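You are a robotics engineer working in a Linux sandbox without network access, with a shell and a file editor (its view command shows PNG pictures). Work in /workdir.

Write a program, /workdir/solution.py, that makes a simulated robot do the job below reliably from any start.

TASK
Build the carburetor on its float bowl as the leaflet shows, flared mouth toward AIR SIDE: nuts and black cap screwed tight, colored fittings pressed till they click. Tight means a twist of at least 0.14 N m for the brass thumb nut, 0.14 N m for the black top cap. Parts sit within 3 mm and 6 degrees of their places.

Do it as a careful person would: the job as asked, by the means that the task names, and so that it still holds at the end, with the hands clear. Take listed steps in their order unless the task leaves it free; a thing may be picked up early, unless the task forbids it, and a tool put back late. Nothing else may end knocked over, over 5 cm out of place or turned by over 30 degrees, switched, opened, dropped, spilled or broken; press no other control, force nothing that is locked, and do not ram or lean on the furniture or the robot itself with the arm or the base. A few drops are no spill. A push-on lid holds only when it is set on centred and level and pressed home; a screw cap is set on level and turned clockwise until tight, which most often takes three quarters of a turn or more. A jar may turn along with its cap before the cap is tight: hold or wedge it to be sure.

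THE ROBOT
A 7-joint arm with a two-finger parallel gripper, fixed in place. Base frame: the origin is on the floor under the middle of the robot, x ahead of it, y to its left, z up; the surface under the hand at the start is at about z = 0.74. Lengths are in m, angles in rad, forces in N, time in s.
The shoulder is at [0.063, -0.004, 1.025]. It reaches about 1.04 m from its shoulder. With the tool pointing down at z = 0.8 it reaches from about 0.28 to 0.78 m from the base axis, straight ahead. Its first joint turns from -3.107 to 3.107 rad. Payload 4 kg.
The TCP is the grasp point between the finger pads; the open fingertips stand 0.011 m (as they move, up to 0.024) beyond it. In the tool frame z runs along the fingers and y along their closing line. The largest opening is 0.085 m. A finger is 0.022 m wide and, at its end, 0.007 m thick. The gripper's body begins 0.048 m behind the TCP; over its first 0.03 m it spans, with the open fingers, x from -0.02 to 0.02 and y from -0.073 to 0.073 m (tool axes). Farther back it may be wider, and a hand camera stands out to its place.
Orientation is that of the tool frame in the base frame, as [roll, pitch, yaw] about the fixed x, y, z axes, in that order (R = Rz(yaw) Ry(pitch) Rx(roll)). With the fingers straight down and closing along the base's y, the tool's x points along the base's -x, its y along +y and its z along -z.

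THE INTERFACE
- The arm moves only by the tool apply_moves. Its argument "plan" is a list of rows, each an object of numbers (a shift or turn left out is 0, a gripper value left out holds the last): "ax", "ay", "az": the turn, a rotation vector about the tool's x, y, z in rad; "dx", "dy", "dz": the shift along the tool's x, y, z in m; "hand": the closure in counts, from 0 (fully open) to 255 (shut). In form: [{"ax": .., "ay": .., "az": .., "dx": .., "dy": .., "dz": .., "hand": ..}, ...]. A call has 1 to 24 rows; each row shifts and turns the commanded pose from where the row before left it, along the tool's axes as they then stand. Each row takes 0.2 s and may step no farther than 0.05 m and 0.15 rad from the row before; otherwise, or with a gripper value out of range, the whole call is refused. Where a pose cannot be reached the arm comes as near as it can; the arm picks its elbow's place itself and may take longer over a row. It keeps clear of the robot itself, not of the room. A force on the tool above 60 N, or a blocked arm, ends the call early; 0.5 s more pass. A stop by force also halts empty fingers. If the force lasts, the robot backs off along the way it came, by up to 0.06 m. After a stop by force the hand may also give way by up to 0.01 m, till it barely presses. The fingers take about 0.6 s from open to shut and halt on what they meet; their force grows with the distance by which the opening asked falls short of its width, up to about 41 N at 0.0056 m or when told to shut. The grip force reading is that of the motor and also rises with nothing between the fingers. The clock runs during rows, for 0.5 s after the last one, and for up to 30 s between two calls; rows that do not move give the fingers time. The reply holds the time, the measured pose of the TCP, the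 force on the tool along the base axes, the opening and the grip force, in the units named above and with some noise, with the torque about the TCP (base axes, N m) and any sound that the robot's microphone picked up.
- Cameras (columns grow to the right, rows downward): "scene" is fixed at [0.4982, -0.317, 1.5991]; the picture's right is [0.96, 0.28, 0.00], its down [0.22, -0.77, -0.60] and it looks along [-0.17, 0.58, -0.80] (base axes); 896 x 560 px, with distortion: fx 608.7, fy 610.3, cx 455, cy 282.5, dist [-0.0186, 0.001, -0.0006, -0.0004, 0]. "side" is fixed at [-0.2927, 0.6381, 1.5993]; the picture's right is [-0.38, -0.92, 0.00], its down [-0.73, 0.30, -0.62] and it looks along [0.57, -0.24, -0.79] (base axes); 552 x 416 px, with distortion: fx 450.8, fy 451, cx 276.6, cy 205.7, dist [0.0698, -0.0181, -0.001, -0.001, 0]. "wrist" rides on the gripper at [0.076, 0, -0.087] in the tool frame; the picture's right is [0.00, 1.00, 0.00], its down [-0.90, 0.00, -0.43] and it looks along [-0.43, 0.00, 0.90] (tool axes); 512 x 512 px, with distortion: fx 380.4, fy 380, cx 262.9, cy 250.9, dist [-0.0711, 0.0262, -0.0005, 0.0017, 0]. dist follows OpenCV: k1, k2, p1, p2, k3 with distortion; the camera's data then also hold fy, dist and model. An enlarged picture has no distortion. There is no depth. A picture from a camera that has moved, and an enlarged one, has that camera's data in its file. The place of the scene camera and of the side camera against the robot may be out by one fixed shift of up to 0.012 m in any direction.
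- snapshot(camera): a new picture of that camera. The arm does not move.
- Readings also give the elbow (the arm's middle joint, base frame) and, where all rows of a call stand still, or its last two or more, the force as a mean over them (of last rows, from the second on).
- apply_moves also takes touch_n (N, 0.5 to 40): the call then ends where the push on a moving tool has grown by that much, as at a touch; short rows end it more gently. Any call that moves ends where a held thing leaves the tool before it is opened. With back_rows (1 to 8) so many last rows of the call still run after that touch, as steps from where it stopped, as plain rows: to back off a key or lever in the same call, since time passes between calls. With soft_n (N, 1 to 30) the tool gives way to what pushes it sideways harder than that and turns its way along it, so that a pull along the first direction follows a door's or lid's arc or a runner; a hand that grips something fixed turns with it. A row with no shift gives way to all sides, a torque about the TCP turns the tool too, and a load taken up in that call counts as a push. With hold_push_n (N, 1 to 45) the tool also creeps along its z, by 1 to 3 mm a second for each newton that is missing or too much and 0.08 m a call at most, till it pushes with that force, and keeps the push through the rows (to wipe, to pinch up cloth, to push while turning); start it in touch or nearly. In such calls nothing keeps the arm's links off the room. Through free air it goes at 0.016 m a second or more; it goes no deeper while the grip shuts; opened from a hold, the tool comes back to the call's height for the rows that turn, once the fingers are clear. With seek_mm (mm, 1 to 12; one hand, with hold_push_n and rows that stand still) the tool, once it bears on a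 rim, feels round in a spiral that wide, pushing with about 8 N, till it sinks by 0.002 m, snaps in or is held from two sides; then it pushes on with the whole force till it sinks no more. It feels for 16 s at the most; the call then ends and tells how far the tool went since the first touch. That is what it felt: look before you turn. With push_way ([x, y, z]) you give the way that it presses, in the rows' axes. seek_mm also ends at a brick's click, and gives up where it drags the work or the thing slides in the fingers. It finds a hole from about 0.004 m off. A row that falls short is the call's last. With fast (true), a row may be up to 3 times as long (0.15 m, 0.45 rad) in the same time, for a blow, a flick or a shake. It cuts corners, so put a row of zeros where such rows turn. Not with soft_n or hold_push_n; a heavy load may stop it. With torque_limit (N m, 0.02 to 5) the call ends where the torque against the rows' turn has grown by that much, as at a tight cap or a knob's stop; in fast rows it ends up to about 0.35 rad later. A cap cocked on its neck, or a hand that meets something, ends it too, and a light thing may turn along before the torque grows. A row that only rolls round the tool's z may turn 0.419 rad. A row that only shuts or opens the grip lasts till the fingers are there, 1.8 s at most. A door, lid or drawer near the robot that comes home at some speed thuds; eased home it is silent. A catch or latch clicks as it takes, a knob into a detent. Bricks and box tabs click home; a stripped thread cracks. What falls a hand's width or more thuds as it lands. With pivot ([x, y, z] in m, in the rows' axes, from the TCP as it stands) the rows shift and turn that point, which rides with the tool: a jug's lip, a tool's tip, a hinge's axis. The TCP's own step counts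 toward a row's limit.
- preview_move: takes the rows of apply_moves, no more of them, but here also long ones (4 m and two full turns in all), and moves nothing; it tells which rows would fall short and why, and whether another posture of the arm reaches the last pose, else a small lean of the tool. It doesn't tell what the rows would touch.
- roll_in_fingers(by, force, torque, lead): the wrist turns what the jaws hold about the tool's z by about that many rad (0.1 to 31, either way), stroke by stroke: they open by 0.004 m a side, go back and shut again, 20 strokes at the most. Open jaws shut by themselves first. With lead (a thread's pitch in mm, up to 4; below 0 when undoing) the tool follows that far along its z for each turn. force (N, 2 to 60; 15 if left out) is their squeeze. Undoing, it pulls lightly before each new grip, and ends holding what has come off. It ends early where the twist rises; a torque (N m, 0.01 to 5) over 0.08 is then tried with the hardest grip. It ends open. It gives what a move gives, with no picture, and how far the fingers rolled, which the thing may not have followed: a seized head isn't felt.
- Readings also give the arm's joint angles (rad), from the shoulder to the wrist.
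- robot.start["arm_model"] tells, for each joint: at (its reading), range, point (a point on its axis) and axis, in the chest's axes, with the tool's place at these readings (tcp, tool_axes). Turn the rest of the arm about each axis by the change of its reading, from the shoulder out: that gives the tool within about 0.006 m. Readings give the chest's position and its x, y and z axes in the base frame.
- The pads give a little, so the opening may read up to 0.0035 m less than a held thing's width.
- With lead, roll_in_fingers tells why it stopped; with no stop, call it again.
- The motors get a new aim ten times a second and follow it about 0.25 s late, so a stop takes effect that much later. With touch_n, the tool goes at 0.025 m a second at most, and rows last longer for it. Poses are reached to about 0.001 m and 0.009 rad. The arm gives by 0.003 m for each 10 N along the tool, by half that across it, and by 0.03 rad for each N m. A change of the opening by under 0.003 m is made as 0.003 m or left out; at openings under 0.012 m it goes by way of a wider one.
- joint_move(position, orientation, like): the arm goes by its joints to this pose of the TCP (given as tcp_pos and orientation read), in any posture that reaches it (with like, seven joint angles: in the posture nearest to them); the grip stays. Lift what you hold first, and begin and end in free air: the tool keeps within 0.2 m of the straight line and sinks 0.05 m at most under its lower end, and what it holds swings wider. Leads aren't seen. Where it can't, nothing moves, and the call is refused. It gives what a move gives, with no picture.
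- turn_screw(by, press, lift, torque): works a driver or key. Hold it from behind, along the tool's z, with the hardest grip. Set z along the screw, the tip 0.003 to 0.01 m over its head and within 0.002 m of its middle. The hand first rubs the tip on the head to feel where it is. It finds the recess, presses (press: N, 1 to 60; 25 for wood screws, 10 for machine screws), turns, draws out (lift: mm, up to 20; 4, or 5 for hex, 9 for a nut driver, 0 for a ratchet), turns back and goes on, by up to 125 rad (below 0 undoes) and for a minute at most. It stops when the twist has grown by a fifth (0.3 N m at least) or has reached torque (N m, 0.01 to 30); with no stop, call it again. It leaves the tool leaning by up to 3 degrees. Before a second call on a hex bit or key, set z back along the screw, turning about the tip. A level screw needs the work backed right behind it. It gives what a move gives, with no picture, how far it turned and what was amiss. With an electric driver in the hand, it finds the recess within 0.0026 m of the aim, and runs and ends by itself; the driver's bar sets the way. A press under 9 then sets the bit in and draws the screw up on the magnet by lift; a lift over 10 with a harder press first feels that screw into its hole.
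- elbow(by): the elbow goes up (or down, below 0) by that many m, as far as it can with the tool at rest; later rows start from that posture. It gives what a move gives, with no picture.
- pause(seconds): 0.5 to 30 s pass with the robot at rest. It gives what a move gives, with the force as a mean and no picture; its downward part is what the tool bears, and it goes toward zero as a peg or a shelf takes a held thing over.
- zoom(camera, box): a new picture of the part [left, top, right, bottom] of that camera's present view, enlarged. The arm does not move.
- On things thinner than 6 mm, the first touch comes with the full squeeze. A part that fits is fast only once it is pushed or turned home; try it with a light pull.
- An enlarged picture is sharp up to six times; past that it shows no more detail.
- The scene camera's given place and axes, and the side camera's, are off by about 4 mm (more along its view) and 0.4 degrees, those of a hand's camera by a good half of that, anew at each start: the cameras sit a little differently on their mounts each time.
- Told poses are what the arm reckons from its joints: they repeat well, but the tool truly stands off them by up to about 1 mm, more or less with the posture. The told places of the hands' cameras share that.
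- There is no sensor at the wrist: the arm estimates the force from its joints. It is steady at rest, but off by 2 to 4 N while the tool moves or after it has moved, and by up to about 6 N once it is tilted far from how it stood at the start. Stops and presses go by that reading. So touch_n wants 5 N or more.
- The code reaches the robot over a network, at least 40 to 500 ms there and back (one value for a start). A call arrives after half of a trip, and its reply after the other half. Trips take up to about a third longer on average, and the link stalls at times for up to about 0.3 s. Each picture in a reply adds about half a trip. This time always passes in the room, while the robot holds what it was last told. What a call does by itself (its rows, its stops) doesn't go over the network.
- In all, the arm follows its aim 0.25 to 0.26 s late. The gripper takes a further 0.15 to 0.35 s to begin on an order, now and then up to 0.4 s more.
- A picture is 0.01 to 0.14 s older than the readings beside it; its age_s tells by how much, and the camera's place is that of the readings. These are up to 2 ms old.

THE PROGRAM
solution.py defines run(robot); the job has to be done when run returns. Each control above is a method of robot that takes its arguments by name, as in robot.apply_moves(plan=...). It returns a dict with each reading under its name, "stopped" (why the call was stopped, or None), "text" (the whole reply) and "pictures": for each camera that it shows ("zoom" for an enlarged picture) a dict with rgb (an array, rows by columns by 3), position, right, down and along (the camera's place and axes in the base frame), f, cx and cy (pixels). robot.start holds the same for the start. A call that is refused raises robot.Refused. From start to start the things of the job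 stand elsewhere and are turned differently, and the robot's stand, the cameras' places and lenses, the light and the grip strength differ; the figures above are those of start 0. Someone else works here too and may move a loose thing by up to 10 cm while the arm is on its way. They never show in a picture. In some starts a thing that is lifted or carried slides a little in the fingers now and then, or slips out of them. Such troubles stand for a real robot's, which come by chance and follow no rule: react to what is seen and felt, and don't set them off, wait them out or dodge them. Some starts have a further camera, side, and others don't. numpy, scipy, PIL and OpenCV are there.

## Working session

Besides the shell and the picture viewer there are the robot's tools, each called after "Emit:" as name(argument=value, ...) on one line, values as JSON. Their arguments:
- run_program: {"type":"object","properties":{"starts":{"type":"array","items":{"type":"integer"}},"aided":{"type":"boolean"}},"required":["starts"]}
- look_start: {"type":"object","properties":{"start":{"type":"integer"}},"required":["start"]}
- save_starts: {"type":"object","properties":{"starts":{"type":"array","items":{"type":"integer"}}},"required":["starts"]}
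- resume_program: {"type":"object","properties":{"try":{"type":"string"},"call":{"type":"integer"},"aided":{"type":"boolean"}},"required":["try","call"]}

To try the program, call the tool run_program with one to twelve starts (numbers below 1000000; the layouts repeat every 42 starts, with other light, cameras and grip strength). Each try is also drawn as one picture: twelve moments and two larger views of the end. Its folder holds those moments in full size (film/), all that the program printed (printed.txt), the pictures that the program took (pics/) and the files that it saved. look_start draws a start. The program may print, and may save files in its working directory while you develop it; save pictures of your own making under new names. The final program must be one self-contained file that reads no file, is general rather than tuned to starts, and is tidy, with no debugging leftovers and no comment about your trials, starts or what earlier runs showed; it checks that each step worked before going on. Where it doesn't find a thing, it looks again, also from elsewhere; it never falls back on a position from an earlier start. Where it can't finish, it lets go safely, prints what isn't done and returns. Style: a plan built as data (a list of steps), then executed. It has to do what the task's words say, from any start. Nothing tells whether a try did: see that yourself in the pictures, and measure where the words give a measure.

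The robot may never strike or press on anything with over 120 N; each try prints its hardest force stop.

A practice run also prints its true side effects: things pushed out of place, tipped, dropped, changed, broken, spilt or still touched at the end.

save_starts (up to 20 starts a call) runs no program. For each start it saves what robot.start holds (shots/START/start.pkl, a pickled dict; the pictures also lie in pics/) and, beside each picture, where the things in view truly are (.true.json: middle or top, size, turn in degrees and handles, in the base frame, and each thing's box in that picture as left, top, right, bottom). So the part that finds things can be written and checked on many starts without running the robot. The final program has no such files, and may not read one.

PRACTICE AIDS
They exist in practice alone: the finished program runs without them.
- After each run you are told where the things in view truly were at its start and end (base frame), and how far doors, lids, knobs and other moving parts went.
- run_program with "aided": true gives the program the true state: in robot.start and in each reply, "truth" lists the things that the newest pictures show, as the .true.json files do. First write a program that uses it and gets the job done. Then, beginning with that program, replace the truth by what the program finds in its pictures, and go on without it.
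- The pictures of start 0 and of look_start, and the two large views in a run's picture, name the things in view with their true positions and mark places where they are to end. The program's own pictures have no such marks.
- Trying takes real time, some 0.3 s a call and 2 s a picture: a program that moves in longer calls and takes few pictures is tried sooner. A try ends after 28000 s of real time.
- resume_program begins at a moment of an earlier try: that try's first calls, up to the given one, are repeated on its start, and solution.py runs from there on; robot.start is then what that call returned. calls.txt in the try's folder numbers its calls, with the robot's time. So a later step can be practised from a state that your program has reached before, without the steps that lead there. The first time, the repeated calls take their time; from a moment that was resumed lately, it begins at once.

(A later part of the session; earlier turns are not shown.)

```bash
cd /workdir; wc -l dev/src/*.py; cat dev/src/10_geometry.py dev/src/20_shapes.py dev/src/25_kinds.py
```

```text
  256 dev/src/10_geometry.py
  123 dev/src/20_shapes.py
  111 dev/src/25_kinds.py
  140 dev/src/30_arm.py
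  192 dev/src/40_view.py
  204 dev/src/50_scene.py
  324 dev/src/60_planner.py
  235 dev/src/70_finder.py
  297 dev/src/80_builder.py
 1882 total
"""Builds the carburetor on its float bowl, step by step as the leaflet shows.

The parts are found by colour and outline in the hand camera's pictures and
measured by fitting their edges. Each is gripped, stood upright if need be,
measured again in the fingers, and then set in, pressed or screwed home.
Shapes are given in mm; everything else is in m, rad and N.
"""
from contextlib import suppress
from copy import copy
from dataclasses import dataclass, replace
from functools import cache, cached_property, partial
from itertools import chain, islice, product

import cv2
import numpy as np
from scipy import ndimage
from scipy.spatial import ConvexHull, cKDTree
from scipy.spatial.transform import Rotation

MM, DEG = 1e-3, np.pi / 180
X, Y, Z = np.eye(3)


class Trouble(Exception):
    """Something did not go as it should."""


# ---------------------------------------------------------------- geometry

def norm(v):
    return np.linalg.norm(v, axis=-1)


def unit(v):
    return np.asarray(v, float) / (norm(v)[..., None] + 1e-12)


def wrap(angle):
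    return (angle + np.pi) % (2 * np.pi) - np.pi


def between(u, v):
    return np.arccos(np.clip((unit(u) * unit(v)).sum(-1), -1, 1))


def spin(axis, angle):
    return Rotation.from_rotvec(np.asarray(angle, float)[..., None] * axis).as_matrix()


def pose(R=np.eye(3), p=(0, 0, 0)):
    T = np.eye(4)
    T[:3, :3], T[:3, 3] = R, p
    return T


def shift(p):
    return pose(p=p)


def turned(axis, angle):
    return pose(spin(axis, angle))


def inv(T):
    return pose(T[:3, :3].T, -T[:3, :3].T @ T[:3, 3])


def put(T, points):
    return np.asarray(points) @ T[:3, :3].T + T[:3, 3]


def about(point, axis, angle):
    """The turn about an axis through a point."""
    return shift(point) @ turned(axis, angle) @ shift(-point)


def twist(x):
    """The pose of a shift x[:3] and a rotation vector x[3:]."""
    return pose(Rotation.from_rotvec(x[3:]).as_matrix(), x[:3])


def untwist(T):
    return np.r_[T[:3, 3], Rotation.from_matrix(T[:3, :3]).as_rotvec()]


def level(heading):
    return np.array([np.cos(heading), np.sin(heading), 0])


def heading_of(v):
    return np.arctan2(v[1], v[0])


def circle(axis, count):
    """Unit vectors all round an axis."""
    a = unit(np.cross(axis, X if abs(axis[0]) < 0.8 else Y))
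    angles = (np.arange(count)[:, None] + 0.5) * 2 * np.pi / count
    return a * np.cos(angles) + np.cross(axis, a) * np.sin(angles)


def grid(*axes):
    return np.stack(np.meshgrid(*axes, indexing="ij"), -1).reshape(-1, len(axes))


class Shape:
    """A thing as coloured cones, blocks and thin plates, with its sharp edges.

    bore: the radius and the height of an opening down its axis, through which one can look in.
    """

    def __init__(self, bore=None):
        self.cones, self.blocks, self.plates, self.spots, self.ways, self.bore = [], [], [], [], [], bore

    def ring(self, centre, radius, axis=Z):
        out = circle(axis, 12 + 2 * round(radius))
        self.spots.append((centre + radius * out) * MM)
        self.ways.append(np.cross(axis, out))
        return self

    def line(self, *corners):
        for a, b in zip(np.array(corners, float), np.array(corners[1:], float)):
            count = 2 + round(norm(b - a) / 5)
            self.spots.append((a + (b - a) * (np.arange(count)[:, None] + 1) / (count + 1)) * MM)
            self.ways.append(np.tile(unit(b - a), (count, 1)))
        return self

    def frame(self, x, y, z):
        return self.line((x, y, z), (-x, y, z), (-x, -y, z), (x, -y, z), (x, y, z))

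    def cone(self, colour, a, b, ra, rb, outlined=True):
        self.cones.append((np.array(a) * MM, np.array(b) * MM, ra * MM, rb * MM, colour, outlined))
        return self

    def block(self, colour, a, b):
        self.blocks.append((np.minimum(a, b) * MM, np.maximum(a, b) * MM, colour))
        return self

    def plate(self, colour, *corners):
        self.plates.append((np.array(corners) * MM, colour))
        return self

    def lathe(self, colour, *profile, at=(0, 0), outlined=True):
        """A turned piece from (radius, height) pairs, bottom first."""
        for (ra, za), (rb, zb) in zip(profile, profile[1:]):
            if zb > za:
                self.cone(colour, (*at, za), (*at, zb), ra, rb, outlined and zb - za > 2.5)
        return self

    def rings(self, *profile, at=(0, 0)):
        for radius, z in profile:
            self.ring((*at, z), radius)
        return self

    def edges(self, eye):
        """Points and directions of the edges and outlines as seen from eye."""
        spots, ways = list(self.spots), list(self.ways)
        for a, b, ra, rb, _, outlined in self.cones:
            length, axis = norm(b - a), unit(b - a)
            height = (eye - a) @ axis
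            out = eye - a - height * axis
            cos = (ra + (rb - ra) * height / length) / (norm(out) + 1e-9)
            if not outlined or abs(cos) > 0.9:
                continue
            count = 3 + round(length / (2.5 * MM))
            along = (np.arange(count)[:, None] + 1) / (count + 1)
            for side in (-1, 1):
                w = cos * unit(out) + side * np.sqrt(1 - cos ** 2) * np.cross(axis, unit(out))
                p, q = a + ra * w, b + rb * w
                spots.append(p + (q - p) * along)
                ways.append(np.tile(unit(q - p), (count, 1)))
        spots, ways = np.vstack(spots), np.vstack(ways)
        shown = ~self.hides(spots, eye)
        return spots[shown], ways[shown]

    def hides(self, points, eye, skin=0.15 * MM):
        """Which of the points this shape hides from eye."""
        ray, hit = eye - points, np.zeros(len(points), bool)
        with np.errstate(all="ignore"):
            for low, high, _ in self.blocks:
                t0, t1 = (low + skin - points) / ray, (high - skin - points) / ray
                hit |= np.maximum(np.minimum(t0, t1).max(1), 0) < np.minimum(np.maximum(t0, t1).min(1), 1)
            for corners, _ in self.plates:
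                sides = np.roll(corners, -1, 0) - corners
                normal = np.cross(*sides[:2])
                t = (corners[0] - points) @ normal / (ray @ normal)
                inside = np.cross(sides, (points + t[:, None] * ray)[:, None] - corners) @ normal > 0
                hit |= (t > 0.002) & (t < 1) & inside.all(1)
            for a, b, ra, rb, _, _ in self.cones:
                length, axis = norm(b - a), unit(b - a)
                height, rise = (points - a) @ axis, ray @ axis
                out, away = points - a - height[:, None] * axis, ray - rise[:, None] * axis
                t0, t1 = -height / rise, (length - height) / rise
                first, last = np.maximum(np.minimum(t0, t1), 0), np.minimum(np.maximum(t0, t1), 1)
                nearest = np.clip(-(out * away).sum(1) / (away * away).sum(1), first, last)
                for t in (first, last, nearest):
                    radius = ra + (rb - ra) * (height + t * rise) / length
                    hit |= (last - first > 1e-4) & (norm(out + t[:, None] * away) < radius - skin)
            if self.bore:
                radius, top = np.array(self.bore) * MM
                rim = points + ray * (top - points[:, 2:]) / ray[:, 2:]
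                hit = np.where(norm(points[:, :2]) < radius, (points[:, 2] < top - skin) & (norm(rim[:, :2]) > radius + skin), hit)
        return hit

    @cached_property
    def solids(self):
        """The corners and the colour of each convex piece."""
        pieces = [(grid(*zip(low, high)), colour) for low, high, colour in self.blocks] + self.plates
        for a, b, ra, rb, colour, _ in self.cones:
            out = circle(unit(b - a), 16)
            pieces.append((np.vstack([a + ra * out, b + rb * out]), colour))
        return pieces

    @cached_property
    def corners(self):
        return np.vstack([corners for corners, _ in self.solids])

    @cached_property
    def colours(self):
        return list(dict.fromkeys(colour for _, colour in self.solids))

    @cached_property
    def pieces(self):
        """For each piece that shows: its rows in corners, and the number of its colour."""
        ends = np.cumsum([len(corners) for corners, _ in self.solids])
        return [(slice(end - len(corners), end), 1 + self.colours.index(colour))
                for end, (corners, colour) in zip(ends, self.solids) if colour != "air"]

    @cached_property
    def middle(self):
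        return (self.corners.min(0) + self.corners.max(0)) / 2

    @cached_property
    def top(self):
        return self.corners[:, 2].max()

    @cached_property
    def reach(self):
        return norm(self.corners - self.middle).max()

    @cached_property
    def skin(self):
        """Points all over the surface."""
        gap, points = 4 * MM, []
        for low, high, _ in self.blocks:
            inside = grid(*(np.linspace(a, b, 2 + int((b - a) / gap)) for a, b in zip(low, high)))
            points.append(inside[((inside == low) | (inside == high)).any(1)])
        for corners, _ in self.plates:
            a, b, c, d = corners[[0, 1, 2, -1]]
            u, v = grid(*(np.linspace(0, 1, 2 + int(norm(side) / (1.5 * gap))) for side in (b - a, d - a))).T[..., None]
            points.append((a + u * (b - a)) * (1 - v) + (d + u * (c - d)) * v)
        for a, b, ra, rb, _, _ in self.cones:
            out = circle(unit(b - a), 8 + int(7 * max(ra, rb) / gap))
            points += [a + (b - a) * t + (ra + (rb - ra) * t) * out
                       for t in np.linspace(0, 1, 2 + int(norm(b - a) / gap))]
            points += [end + r * t * out for end, r in ((a, ra), (b, rb)) for t in np.arange(0, 1, gap / r)]
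        return np.vstack(points)


# ---------------------------------------------------------------- the parts

STUDS, PINS = (-64, 64), (-16, 16)
INLET_BOSS, CHOKE_BOSS, VENT_BOSS = (28, -20, 44), (0, 36, 60), (0, -38, 60)
RACK_HOLES, RACK_TOP, CRADLE_TOP = (-90, -30, 30, 90), 30, 14


def bowl_shape():
    s = Shape().block("wood", (-80, -45, 0), (80, 45, 18)).frame(80, 45, 18)
    s.line((-30, -45.1, 3.4), (30, -45.1, 3.4)).line((-30, -45.1, 3.4), (-30, -45.1, 18)).line((30, -45.1, 3.4), (30, -45.1, 18))
    for k, stud, pin in zip((-1, 1), STUDS, PINS):
        s.block("steel", (-34, k * 25.6, 18), (34, k * 27.4, 51.5)).block("steel", (k * 32.6, -27, 18), (k * 34.6, 27, 51.5))
        s.block("steel", (k * 34, -9.1, 45), (k * 72.5, 9.1, 51.2))
        s.line((k * 35, -9.1, 51.2), (k * 72.5, -9.1, 51.2), (k * 72.5, 9.1, 51.2), (k * 35, 9.1, 51.2))
        s.line((-30, k * 27.4, 51.5), (30, k * 27.4, 51.5)).line((-30, k * 25.6, 51.5), (30, k * 25.6, 51.5))
        s.line((k * 32.6, -23, 51.5), (k * 32.6, 23, 51.5))
        s.lathe("steel", (2.95, 52), (2.95, 72.5), (2, 74), at=(stud, 0)).ring((stud, 0, 74), 2)
        s.lathe("steel", (1.5, 24), (1.5, 50), at=(pin, 0))
        for side in (-1, 1):
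            s.line(*[np.array((k * 68, side * 34, 24)) + 5.6 * level((30 + 60 * n) * DEG) for n in range(7)])
    return s.block("steel", (-33, -26, 18), (33, 26, 23))


def rack_shape():
    s = Shape().block("teak", (-115, -15, 0), (115, 15, RACK_TOP)).frame(114.6, 14.6, RACK_TOP)
    for x in RACK_HOLES:
        s.ring((x, 0, RACK_TOP), 4.2)
    return s


def cradle_shape():
    s = Shape().block("teak", (-30, -40, 0), (30, 40, 4))
    for k in (-1, 1):
        s.block("teak", (k * 22, -40, 0), (k * 28, 40, CRADLE_TOP))
        s.line(*[(k * x, y, CRADLE_TOP) for x, y in ((22, 40), (28, 40), (28, -40), (22, -40), (22, 40))])
    return s


def stand_shape():
    s = Shape().plate("steel", (-210, -87, 2), (210, -87, 2), (210, 87, 2), (-210, 87, 2))
    for y in (-87, -83):
        s.plate("steel", (-210, y, 2), (210, y, 2), (210, y + 143, 270), (-210, y + 143, 270))
    for x in (-127, 127):
        s.plate("steel", (x, -82, 2), (x, 75, 2), (x, 14, 182))
    s.line((-210, -87, 2), (210, -87, 2)).line((-210, -80, 2), (-210, 87, 2), (210, 87, 2), (210, -80, 2))
    return s.line((-210, -87, 2), (-210, 56, 270), (210, 56, 270), (210, -87, 2))


def float_shape():
    s = Shape().block("black", (-11.8, -20.7, 0.3), (11.8, 20.7, 23.8)).frame(11.8, 20.7, 23.7).frame(11.8, 20.7, 0.3)
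    for x, y in product((-11.8, 11.8), (-20.7, 20.7)):
        s.line((x, y, 0.3), (x, y, 23.7))
    return s.rings((4.2, 0), (4.2, 24))


def gasket_shape():
    s = Shape()
    for k, stud in zip((-1, 1), STUDS):
        s.block("mint", (-35, k * 22, 0), (35, k * 28, 3)).block("mint", (k * 29, -28, 0), (k * 35, 28, 3))
        s.block("mint", (k * 34, -10, 0), (k * 75, 10, 3))
        for z in (0, 3):
            s.line(*[(k * x, k * y, z) for x, y in ((35, 28), (35, 10), (75, 10), (75, -10), (35, -10), (35, -28), (-35, -28))])
            s.ring((stud, 0, z), 3.7)
    return s.frame(29, 22, 0).frame(29, 22, 3)


def body_shape():
    s = Shape((17.86, 78)).block("steel", (-34.5, -27.4, 0), (34.5, 27.4, 4.8)).block("steel", (-74.5, -9.4, 0), (74.5, 9.4, 3.9))
    for k, stud in zip((-1, 1), STUDS):
        s.line(*[(k * x, k * y, 4.8) for x, y in ((34.5, 10), (34.5, 27.4), (-34.5, 27.4), (-34.5, 10))])
        s.line(*[(k * x, y, 3.9) for x, y in ((35, 9.4), (74.5, 9.4), (74.5, -9.4), (35, -9.4))]).ring((stud, 0, 3.9), 3.66)
    s.lathe("steel", (20.5, 4), (20.5, 68), (18.85, 68), (18.85, 78)).rings((20.5, 68), (18.85, 78), (17.86, 78))
    for (x, y, z), radius, foot in ((INLET_BOSS, 6.75, 5), (CHOKE_BOSS, 7.65, 46), (VENT_BOSS, 7.65, 47)):
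        s.lathe("steel", (radius, foot), (radius, z), at=(x, y)).rings((radius, z), (4.6, z), at=(x, y))
    s.cone("steel", (0, -50, 28), (0, -26, 28), 22, 18.5).cone("steel", (0, -26, 28), (0, 46, 28), 18.5, 18.5)
    return s.ring((0, -50, 28), 22, Y).ring((0, 46, 28), 18.5, Y)


def nut_shape():
    s = Shape().lathe("brass", (7.9, 0), (7.9, 9), (11, 9), (11, 30))
    return s.rings((7.8, 0.2), (11, 8.9), (10.9, 30))


def inlet_shape():
    s = Shape().lathe("steel", (2.6, 0), (3.6, 1), (3.6, 9), (7, 9), (7, 23), (3, 23), (3, 30), (4, 30), (2.8, 36))
    return s.rings((2.6, 0), (7, 9), (7, 22.5), (4, 30), (2.8, 36))


def choke_shape():
    s = Shape().lathe("brass", (2.6, 0), (3.6, 1), (3.6, 9), (6.8, 9), (6.8, 13)).lathe("blue", (8, 13), (8, 24.5), (6.7, 26))
    return s.rings((2.6, 0), (6.8, 9), (8, 13), (6.7, 26))


def vent_shape():
    s = Shape().lathe("brass", (2.6, 0), (3.6, 1), (3.6, 9), (7, 9), (7, 21), (8.5, 21), (8.5, 25))
    return s.rings((2.6, 0), (7, 9), (8.5, 21), (8.4, 24.8))


def slide_shape():
    s = Shape((12.9, 58)).lathe("mirror", (15.9, 0), (15.9, 57)).lathe("dusk", (15.9, 57), (15.9, 58))
    return s.rings((15.9, 0), (15.9, 58), (12.9, 58), (12.9, 52.5), (3.5, 52.5))


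def needle_shape():
    return Shape().lathe("brass", (1.35, 0), (1.35, 54.5), (5, 54.5), (5, 66)).rings((1, 0.3), (4.9, 54.7), (4.8, 65.7))


def spring_shape():
    s = Shape()
    for x, y, _ in 9 * circle(Z, 24):
        s.lathe("wire", (1.1, 0), (1.1, 23), at=(x, y), outlined=False)
    return s.lathe("air", (10.1, 0), (10.1, 22)).rings((10.1, 1), (10.1, 22.7), (8.5, 23))


def cap_shape():
    s = Shape().lathe("black", (23.8, 0), (23.8, 25)).lathe("brass", (4, 25), (4, 35), (3, 36))
    return s.rings((23.7, 0.7), (23.6, 25), (3, 36))


def boot_shape():
    return Shape().lathe("red", (8, 0), (8, 16), (4.1, 26.5), (3.4, 27)).rings((8, 0), (4.1, 26.5))


@dataclass
class Grip:
    """Where the fingers can take a part (mm): its width, the stretch of its axis that has this width,
    how much of that the pads had best cover, and the closing line (None: any)."""
    width: float
    zone: tuple
    bite: float
    across: np.ndarray = None


@dataclass(eq=False)
class Kind:
    """A sort of thing. sides: how often it looks the same in a turn about its axis (0: round)."""
    name: str
    shape: Shape
    colour: str
    sides: int = 0
    tilts: tuple = ((0, 0),)
    grips: tuple = ()
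    peg: float = 0
    reversible: bool = False
    squeeze: float = 8

    @cached_property
    def rests(self):
        """Its poses at rest on a level top, with its middle over the origin."""
        rests = []
        for about_x, about_y in self.tilts:
            T = turned(Y, about_y * DEG) @ turned(X, about_x * DEG)
            rests.append(shift(-np.r_[put(T, self.shape.middle)[:2], put(T, self.shape.corners)[:, 2].min()]) @ T)
        return rests


@dataclass(eq=False)
class Thing:
    kind: Kind
    pose: np.ndarray
    score: float = 0
    loose: bool = True

    @property
    def middle(self):
        return put(self.pose, self.kind.shape.middle)

    @property
    def corners(self):
        return put(self.pose, self.kind.shape.corners)


UPRIGHT, LYING, UPENDED = (0, 0), (0, 90), (0, 180)
BOWL = Kind("float bowl", bowl_shape(), "wood", 2)
RACK = Kind("rack", rack_shape(), "teak", 2)
CRADLE = Kind("cradle", cradle_shape(), "teak", 2)
STAND = Kind("leaflet stand", stand_shape(), "steel", 1)
FLOAT = Kind("float", float_shape(), "black", 2, (UPRIGHT, LYING, (90, 0)),
             (Grip(24, (0, 24), 8, X), Grip(42, (0, 24), 8, Y)), reversible=True)
GASKET = Kind("gasket", gasket_shape(), "mint", 2, (UPRIGHT,), (Grip(56, (0, 3), 1.5, Y),), reversible=True, squeeze=2)
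BODY = Kind("carburetor body", body_shape(), "steel", 1, (UPRIGHT,), (Grip(41, (46, 68), 15, X),))
NUT = Kind("thumb nut", nut_shape(), "brass", 0, (UPRIGHT, LYING, UPENDED), (Grip(22, (9, 30), 12),))
INLET = Kind("white fuel inlet", inlet_shape(), "steel", 0, (LYING,), (Grip(14, (9, 23), 8),), 9)
CHOKE = Kind("blue choke plunger", choke_shape(), "blue", 0, ((0, 92), UPENDED), (Grip(16, (13, 25), 9),), 9)
VENT = Kind("yellow vent cap", vent_shape(), "brass", 0, ((0, 84), UPENDED), (Grip(17, (14, 25), 8),), 9)
SLIDE = Kind("throttle slide", slide_shape(), "dusk", 0, (UPRIGHT, LYING), (Grip(32, (0, 58), 10),))
NEEDLE = Kind("jet needle", needle_shape(), "brass", 0, ((0, 86),), (Grip(10, (54.5, 66), 7),), 25)
SPRING = Kind("slide spring", spring_shape(), "wire", 0, (UPRIGHT, LYING), (Grip(20, (0, 23), 8),), reversible=True)
CAP = Kind("black top cap", cap_shape(), "black", 0, (UPRIGHT, LYING), (Grip(48, (0, 25), 11),), squeeze=2.5)
BOOT = Kind("red cable boot", boot_shape(), "red", 0, (UPRIGHT, LYING), (Grip(16, (0, 16), 10),))


@dataclass
class Step:
    """One step of the leaflet. Lengths are in mm.

    seat: the part's place on the thing that it goes onto. entry: how far over its seat it first meets that thing.
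    stop: how far over its seat it comes to rest until it is pressed or screwed. drop: how far over its seat
    it may be let go. lean: how far the hand may lean (degrees). pitch: of its thread.
    """
    name: str
    way: str
    kind: Kind
    onto: Kind
    seat: tuple
    entry: float
    stop: float = 0
    drop: float = 0
    lean: float = 30
    pitch: float = 0


def in_boss(boss):
    return *boss[:2], boss[2] - 9


PLAN = [
    Step("first float on its pin", "square", FLOAT, BOWL, (PINS[0], 0, 24), entry=28, drop=20),
    Step("second float on its pin", "square", FLOAT, BOWL, (PINS[1], 0, 24), entry=28, drop=20),
    Step("gasket over the studs", "set", GASKET, BOWL, (0, 0, 52), entry=22, drop=5),
    Step("body over the studs", "set", BODY, BOWL, (0, 0, 55), entry=19),
    Step("first thumb nut", "screw", NUT, BOWL, (STUDS[0], 0, 59.5), entry=14.5, stop=6, lean=0, pitch=1),
    Step("second thumb nut", "screw", NUT, BOWL, (STUDS[1], 0, 59.5), entry=14.5, stop=6, lean=0, pitch=1),
    Step("white inlet in the side boss", "press", INLET, BODY, in_boss(INLET_BOSS), entry=9, stop=1, drop=4, lean=45),
    Step("blue choke in the rear boss", "press", CHOKE, BODY, in_boss(CHOKE_BOSS), entry=9, stop=1, drop=4, lean=45),
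    Step("yellow vent in the front boss", "press", VENT, BODY, in_boss(VENT_BOSS), entry=9, stop=1, drop=4, lean=45),
    Step("slide in the tower", "set", SLIDE, BODY, (0, 0, 12), entry=66, drop=30),
    Step("needle in the slide", "set", NEEDLE, BODY, (0, 0, 10), entry=60, drop=30),
    Step("spring in the slide", "set", SPRING, BODY, (0, 0, 64.5), entry=14, drop=8),
    Step("black cap on the tower", "screw", CAP, BODY, (0, 0, 68.7), entry=10, stop=6, lean=0, pitch=2),
    Step("red boot on the cap", "press", BOOT, CAP, (0, 0, 25.5), entry=11, stop=2, drop=4, lean=60),
]
```

```bash
cd /workdir; cat dev/src/30_arm.py dev/src/40_view.py
```

```text
# ----------------------------------------------------------------- the arm

WIDEST = 85 * MM


def fingertip(opening):
    """How far the fingertips stand beyond the TCP."""
    return np.interp(opening / MM, (0, 22, 45, 65, 85), (24, 24.2, 22, 17.7, 11)) * MM


@cache
def hand_shape(opening):
    """Blocks round the fingers, the gripper, its camera and the wrist."""
    half, tip = opening / 2 / MM, fingertip(opening) / MM
    hand = Shape()
    for side in (-1, 1):
        for wide, inner, outer, back, front in ((11, half, half + 7.5, tip - 38, tip),
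                                                (8, half, half + 13, tip - 40, tip - 7),
                                                (14, half, half + 28, tip - 54, tip - 39),
                                                (20, 0, max(63, half + 32), -104, tip - 66),
                                                (20, half, half + 32, tip - 66, tip - 54)):
            hand.block(None, (-wide, side * inner, back), (wide, side * outer, front))
    hand.block(None, (-53, -17, -125), (98, 17, -84))
    hand.block(None, (0, -48, -165), (77, 48, -138))
    for x, y in ((47, 24), (24, 47), (40, 40)):
        hand.block(None, (-x, -y, -360), (x, y, -100))
    return hand


@cache
def releasing_shape(width):
    """The room that the hand needs to hold a part of this width and to let it go."""
    hand = Shape()
    hand.blocks = hand_shape(width).blocks[:10] + hand_shape(width + 7 * MM).blocks
    return hand


def pointing(heading, lean=0.0):
    """The tool pointing down with its camera toward heading and its fingers leaning that way."""
    return spin(Z, heading) @ spin(Y, np.pi - lean) @ spin(Z, np.pi)


def straight(start, goal, step=0.045, turn=0.14):
    """Poses on the straight way from start to goal, without the start."""
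    move = untwist(inv(start) @ goal)
    count = 1 + int(max(norm(move[:3]) / step, norm(move[3:]) / turn))
    return [start @ twist(move * (k + 1) / count) for k in range(count)]


class Arm:
    """The robot, with the pose that it was last told (aim) and the pose that it reads (tool)."""

    def __init__(self, robot):
        self.robot = robot
        model = robot.start["arm_model"]
        chest = pose(np.array(robot.start["chest axes"]).T, robot.start["chest position"])
        joints, tcp = put(chest, model["point"]), put(chest, model["tcp"])
        self.shoulder = np.r_[joints[0, :2], joints[1, 2]]
        self.links = norm(np.diff([self.shoulder, joints[3], joints[5], tcp], axis=0))
        self.limits = np.array(model["range"])
        self.sounds = []
        self.read(robot.start)
        self.aim, self.opening = self.tool, WIDEST

    def read(self, reply):
        self.sounds += filter(None, [reply.get("heard")])
        self.tool = pose(Rotation.from_euler("xyz", reply["orientation"]).as_matrix(), reply["tcp_pos"])
        self.joints, self.width = np.array(reply["joint angles"]), reply["gripper_width"]
        self.force, self.torque = np.array(reply["ft_force"]), np.array(reply["torque"])
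        return reply["stopped"]

    def outward(self, point):
        return heading_of(point - self.shoulder)

    def forward(self, q):
        upper = spin(Z, q[0]) @ spin(Y, q[1])
        fore = upper @ spin(Z, -q[2]) @ spin(Y, q[3])
        tool = fore @ spin(Z, -q[4]) @ spin(Y, q[5]) @ spin(Z, np.pi - q[6])
        return pose(tool, self.shoulder + self.links @ [upper[:, 2], fore[:, 2], tool[:, 2]])

    def solve(self, poses):
        """Joint angles with the elbow up for each pose, and how awkward they are (inf: out of reach)."""
        poses = np.reshape(poses, (-1, 4, 4))
        upper, fore, hand = self.links
        wrist = poses[:, :3, 3] - hand * poses[:, :3, 2] - self.shoulder
        span, out = norm(wrist), unit(wrist)
        q1 = np.arctan2(out[:, 1], out[:, 0])
        q2 = np.arccos(out[:, 2]) - np.arccos(np.clip((upper ** 2 + span ** 2 - fore ** 2) / (2 * upper * span), -1, 1))
        q4 = np.arccos(np.clip((span ** 2 - upper ** 2 - fore ** 2) / (2 * upper * fore), -1, 1))
        rest = (spin(Z, q1) @ spin(Y, q2 + q4)).transpose(0, 2, 1) @ poses[:, :3, :3]
        q5 = -np.arctan2(rest[:, 1, 2], rest[:, 0, 2])
        q6 = np.arccos(np.clip(rest[:, 2, 2], -1, 1))
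        q7 = wrap(np.pi - np.arctan2(rest[:, 2, 1], -rest[:, 2, 0]))
        q = np.stack([q1, q2, 0 * q1, q4, q5, q6, q7], 1)
        room = np.minimum(q - self.limits[:, 0], self.limits[:, 1] - q)
        cost = 2 * (np.maximum(0.7 - room, 0) ** 2).sum(1) + 0.1 * q5 ** 2 + 0.02 * q7 ** 2
        cost[(room.min(1) < 0.1) | (q4 < 0.25) | (q6 < 0.25) | (abs(q5) > 1.7) | (norm(wrist[:, :2]) < 0.17)] = np.inf
        return q, cost

    def reaches(self, poses):
        return np.isfinite(self.solve(poses)[1])

    def follow(self, path, **options):
        """Go through the poses; tells why the arm stopped, if it did."""
        for first in range(0, len(path), 24):
            part = path[first:first + 24]
            rows = [dict(zip(("dx", "dy", "dz", "ax", "ay", "az"), map(float, untwist(inv(a) @ b))))
                    for a, b in zip([self.aim] + part, part)]
            stopped = self.read(self.robot.apply_moves(plan=rows, **options))
            self.aim = part[-1]
            if stopped:
                self.aim = self.tool
                return stopped
        return None

    def slide(self, goal, step=0.02, **options):
        return self.follow(straight(self.aim, goal, step), **options)

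    def roll_back(self, goal):
        """Go to a pose near by that lies back round the tool's own axis."""
        angle = (heading_of((inv(goal) @ self.aim)[:3, 0]) + 0.1) % (2 * np.pi) - 0.1
        return self.follow([goal @ turned(Z, turn) for turn in np.linspace(angle, 0, 2 + int(angle / 0.4))])

    def go(self, goal):
        """Go by the joints; tells why the arm stopped, if it did."""
        start, end = self.solve([self.aim, goal])[0]
        try:
            angles = Rotation.from_matrix(goal[:3, :3]).as_euler("xyz")
            stopped = self.read(self.robot.joint_move(position=goal[:3, 3].tolist(), orientation=angles.tolist(), like=end.tolist()))
        except self.robot.Refused:
            way = [self.aim] + [self.forward(q) for q in np.linspace(start, end, 3 + int(12 * abs(end - start).max()))[1:-1]] + [goal]
            return self.follow([T for a, b in zip(way, way[1:]) for T in straight(a, b)])
        self.aim = self.tool if stopped else goal
        return stopped

    def jaws(self, opening):
        self.opening = float(np.clip(opening, 0, WIDEST))
        self.read(self.robot.apply_moves(plan=[{"hand": round(255 * (1 - self.opening / WIDEST))}]))


# ----------------------------------------------------------------- pictures

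class View:
    """A picture without distortion, with its camera's pose and what the hand hides in it."""

    def __init__(self, picture):
        self.rgb, self.focal, self.centre = picture["rgb"], picture["f"], np.array([picture["cx"], picture["cy"]])
        if picture.get("dist") is not None:
            lens = np.array([[self.focal, 0, picture["cx"]], [0, picture["fy"], picture["cy"]], [0, 0, 1]])
            plain = lens.copy()
            plain[1, 1] = self.focal
            self.rgb = cv2.undistort(self.rgb, lens, np.array(picture["dist"], float), None, plain)
        axes = Rotation.from_matrix(np.array([picture["right"], picture["down"], picture["along"]]).T)
        self.told = self.pose = pose(axes.as_matrix(), picture["position"])
        self.size = np.array(self.rgb.shape[1::-1])
        self.blind, self.tone = np.zeros(self.rgb.shape[:2], np.uint8), np.zeros(3)
        if picture.get("dist") is not None:
            self.blind[~self.rgb.any(2) & ~np.pad(np.ones(self.size[::-1] - 40, bool), 20)] = 1

    @cached_property
    def smooth(self):
        return cv2.GaussianBlur(self.rgb.astype(np.float32), (0, 0), 0.7)

    @cached_property
    def tint(self):
        """Redness, blueness and lightness of each pixel."""
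        red, green, blue = np.log(self.smooth + 10).transpose(2, 0, 1)
        return np.dstack([red - green, blue - green, green])

    @cached_property
    def colours(self):
        """Which pixels can be of which colour, judged against the table's tone."""
        red, blue, light = (self.tint - self.tone).transpose(2, 0, 1)
        mint = (red - 0.3 * light < -0.3) & (blue < 0.1)
        table = (red < 0.1) & (blue < 0.2) & ~mint
        return {"table": table, "mint": mint, "blue": blue > 0.3, "red": (red > 0.95) & (blue > -0.75),
                "teak": (red < 1.05) & (red + 0.15 * np.minimum(blue, 0) > 0.46),
                "brass": (red > 0.15) & (red + 0.1 * blue < 0.48) & (blue + 0.3 * (0.5 - light) < -0.05) & (light > -1.1),
                "wood": (red > 0.24) & (red < 0.5) & (blue < 0.08) & (light > -1.1),
                "steel": (red > 0.08) & (red < 0.36) & (blue > -0.15) & (blue < 0.3) & (light > -1),
                "black": (red > 0.08) & (red < 0.55) & (blue + 0.5 * light > -1.7) & (blue < 0.3) & (light < -0.05)
                & ((blue > -0.1) | (light < -1)),
                "wire": (red > 0.06) & (red < 0.33) & (blue > -0.05) & (blue < 0.3),
                "dusk": red > 0.12, "no paper": table | (red > 0.6) & (light > -0.8)}

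    def patch(self, point, radius, count):
        """The part of the picture within radius of a point, count pixels across."""
        part, at = copy(self), self.pixels(point)
        for cached in ("smooth", "tint", "colours"):
            part.__dict__.pop(cached, None)
        scale = count / (2 * radius * self.focal / self.depth(point))
        warp = np.c_[scale * np.eye(2), count / 2 - scale * at]
        rgb = cv2.GaussianBlur(self.rgb, (0, 0), 0.35 / scale) if scale < 0.6 else self.rgb
        part.rgb = cv2.warpAffine(rgb, warp, (count, count), borderMode=cv2.BORDER_REPLICATE)
        part.blind = cv2.warpAffine(self.blind, warp, (count, count), flags=cv2.INTER_NEAREST, borderValue=1)
        part.focal, part.centre, part.size = scale * self.focal, warp @ (*self.centre, 1), np.array([count, count])
        return part

    def depth(self, points):
        return (points - self.pose[:3, 3]) @ self.pose[:3, 2]

    def pixels(self, points):
        seen = put(inv(self.pose), points)
        return self.focal * seen[..., :2] / np.maximum(seen[..., 2:], 0.005) + self.centre

    def ground(self, pixels, z):
        """Where the rays of these pixels meet the level z."""
        pixels = np.asarray(pixels, float)
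        rays = np.concatenate([(pixels - self.centre) / self.focal, np.ones_like(pixels[..., :1])], -1) @ self.pose[:3, :3].T
        return self.pose[:3, 3] + rays * (z - self.pose[2, 3]) / np.minimum(rays[..., 2:], -1e-3)

    def sample(self, layer, pixels, outside=0):
        spot = np.round(pixels).astype(int)
        inside = ((spot >= 2) & (spot < self.size - 2)).all(-1)
        spot = np.clip(spot, 0, self.size - 1)
        return np.where(inside, layer[spot[..., 1], spot[..., 0]], outside)

    def draw(self, shape, T):
        """The shape's picture, as the number of each pixel's colour in shape.colours (0: not there)."""
        layer = np.zeros(self.blind.shape, np.uint8)
        seen = put(inv(self.pose) @ T, shape.corners)
        at = np.round(8 * (self.focal * seen[:, :2] / np.maximum(seen[:, 2:], 0.005) + self.centre)).astype(np.int32)
        for piece, number in sorted(shape.pieces, key=lambda entry: -seen[entry[0], 2].min()):
            if seen[piece, 2].min() > 0.005:
                cv2.fillConvexPoly(layer, cv2.convexHull(at[piece]), number, shift=3)
        return layer

    def edges_near(self, spots, ways, reach):
        """For each model edge: its normal in the picture, the way to the best edge there, and that edge's weight."""
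        at = self.pixels(spots)
        along = unit(self.pixels(spots + 1e-4 * ways) - at)
        normal = along[:, ::-1] * (1, -1)
        reach = max(reach * self.focal / np.median(self.depth(spots)), 2.5)
        gap = max(0.5, reach / 16)
        count = int(reach / gap) + 3
        steps = np.arange(-count, count + 1) * gap
        profile = 0
        for side in (-1.5, 0, 1.5):
            where = ((at + side * along)[:, None] + steps[:, None] * normal[:, None]).astype(np.float32)
            profile = profile + cv2.remap(self.smooth, where, None, cv2.INTER_CUBIC, borderMode=cv2.BORDER_REPLICATE) / 3
        slope = norm(profile[:, 2:] - profile[:, :-2]) / (2 * gap)
        before, peak, after = slope[:, :-2], slope[:, 1:-1], slope[:, 2:]
        merit = ((peak >= before) & (peak > after)) * np.minimum(peak, 25) ** 0.7 * np.exp(-1.4 * (steps[2:-2] / reach) ** 2)
        best = np.arange(len(spots)), merit.argmax(1)
        between_steps = 0.5 * (before - after)[best] / ((before - 2 * peak + after)[best] - 1e-9)
        way = steps[2:-2][best[1]] + gap * np.clip(between_steps, -1, 1)
        return normal, way, (merit[best] > 0) * np.clip((peak[best] - 1.5) / 6, 0, 1)


def fit(shape, T, views, slack, axes=np.eye(3), screens=(), reaches=(3, 2, 1.5, 1, 0.7, 0.5, 0.5), mount=None):
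    """Move a shape till its edges lie on those in the views.

    slack tells how far it may be off along and about the axes (mm, degrees), and screens are
    (shape, pose) pairs that may hide it. A mount (the camera's error as a twist) is improved too.
    In a single view the apparent size is left free, as it tells too little about the distance.
    Returns the pose and the share of the edges that were met.
    """
    frame = pose(axes, put(T, shape.middle))
    local, move, met = inv(frame) @ T, np.zeros(6), []
    firm = 1 / np.r_[np.maximum(slack, 1e-3) * np.repeat((MM, DEG), 3), np.repeat((3 * MM, 0.3 * DEG), 3), 0.03] ** 2
    for reach in np.array(reaches) * MM:
        A, b, met = np.diag(firm), -firm * np.r_[move, np.zeros(6) if mount is None else mount, 0], []
        for view in views:
            eye = view.pose[:3, 3]
            spots, ways = shape.edges(put(inv(T), eye))
            spots, ways = put(T, spots), ways @ T[:3, :3].T
            shown = view.sample(view.blind, view.pixels(spots), 1) == 0
            for screen, where in screens:
                shown &= ~screen.hides(put(inv(where), spots), put(inv(where), eye))
            if shown.sum() < 8:
                continue
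            spots = spots[shown]
            normal, way, weight = view.edges_near(spots, ways[shown], reach)
            seen = put(inv(view.pose), spots)
            pixel = seen[:, 2] / view.focal
            miss, blur = way * pixel, max(0.3 * MM, 0.8 * np.median(pixel))
            pull = np.c_[normal, -(normal * seen[:, :2]).sum(1) / seen[:, 2]]
            push = pull @ view.pose[:3, :3].T @ axes
            arms = put(inv(frame), spots)
            J = np.c_[push, np.cross(arms, push), -pull, -np.cross(seen, pull), (arms * push).sum(1) * (len(views) == 1)]
            J[:, 6:12] *= mount is not None
            met += list(weight * (abs(miss) < 1.5 * blur))
            weight = weight / (1 + (miss / max(0.3 * reach, 0.6 * blur)) ** 2) * min(1, 40 / len(spots)) / blur ** 2
            A += J.T @ (J * weight[:, None])
            b += J.T @ (weight * miss)
        step = np.linalg.solve(A, b)
        move += step[:6]
        T = frame @ twist(move) @ local
        if mount is not None:
            mount += step[6:12]
            for view in views:
                view.pose = view.told @ twist(mount)
    return T, np.mean(met) if met else 0.0


class Camera:
    """The camera on the hand."""

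    def __init__(self, arm):
        self.arm, self.error, self.tone = arm, np.zeros(6), np.zeros(3)
        self.first = View(arm.robot.start["pictures"]["wrist"])
        self.told, self.count = inv(arm.tool) @ self.first.told, 1

    @property
    def mount(self):
        return self.told @ twist(self.error)

    def gaze(self, point, heading, lean, distance):
        """The tool's pose from which the camera looks at a point."""
        axes = pointing(heading, lean)
        return pose(axes, point - axes @ put(self.mount, distance * Z))

    def look(self, points=None, margin=8 * MM):
        """A picture of the whole view, or an enlarged one round the points."""
        if points is None:
            view = View(self.arm.robot.snapshot(camera="wrist")["pictures"]["wrist"])
        else:
            self.first.pose = self.arm.tool @ self.mount
            at, size = self.first.pixels(points), self.first.size
            side = np.ptp(at, axis=0).max() + 2 * margin * self.first.focal / self.first.depth(points).mean()
            side = int(np.clip(side, size.min() / 6, size.min()))
            left, top = (int(n) for n in np.clip((at.min(0) + at.max(0) - side) / 2, 0, size - side))
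            view = View(self.arm.robot.zoom(camera="wrist", box=[left, top, left + side, top + side])["pictures"]["zoom"])
        self.count += 1
        self.told = self.told @ twist(untwist(inv(self.arm.tool @ self.told) @ view.told) / self.count * (self.count < 20))
        view.pose = view.told @ twist(self.error)
        view.tool = self.arm.aim = self.arm.tool = view.told @ inv(self.told)
        view.blind |= view.draw(hand_shape(self.arm.width), view.tool) > 0
        view.tone = self.tone
        return view
```

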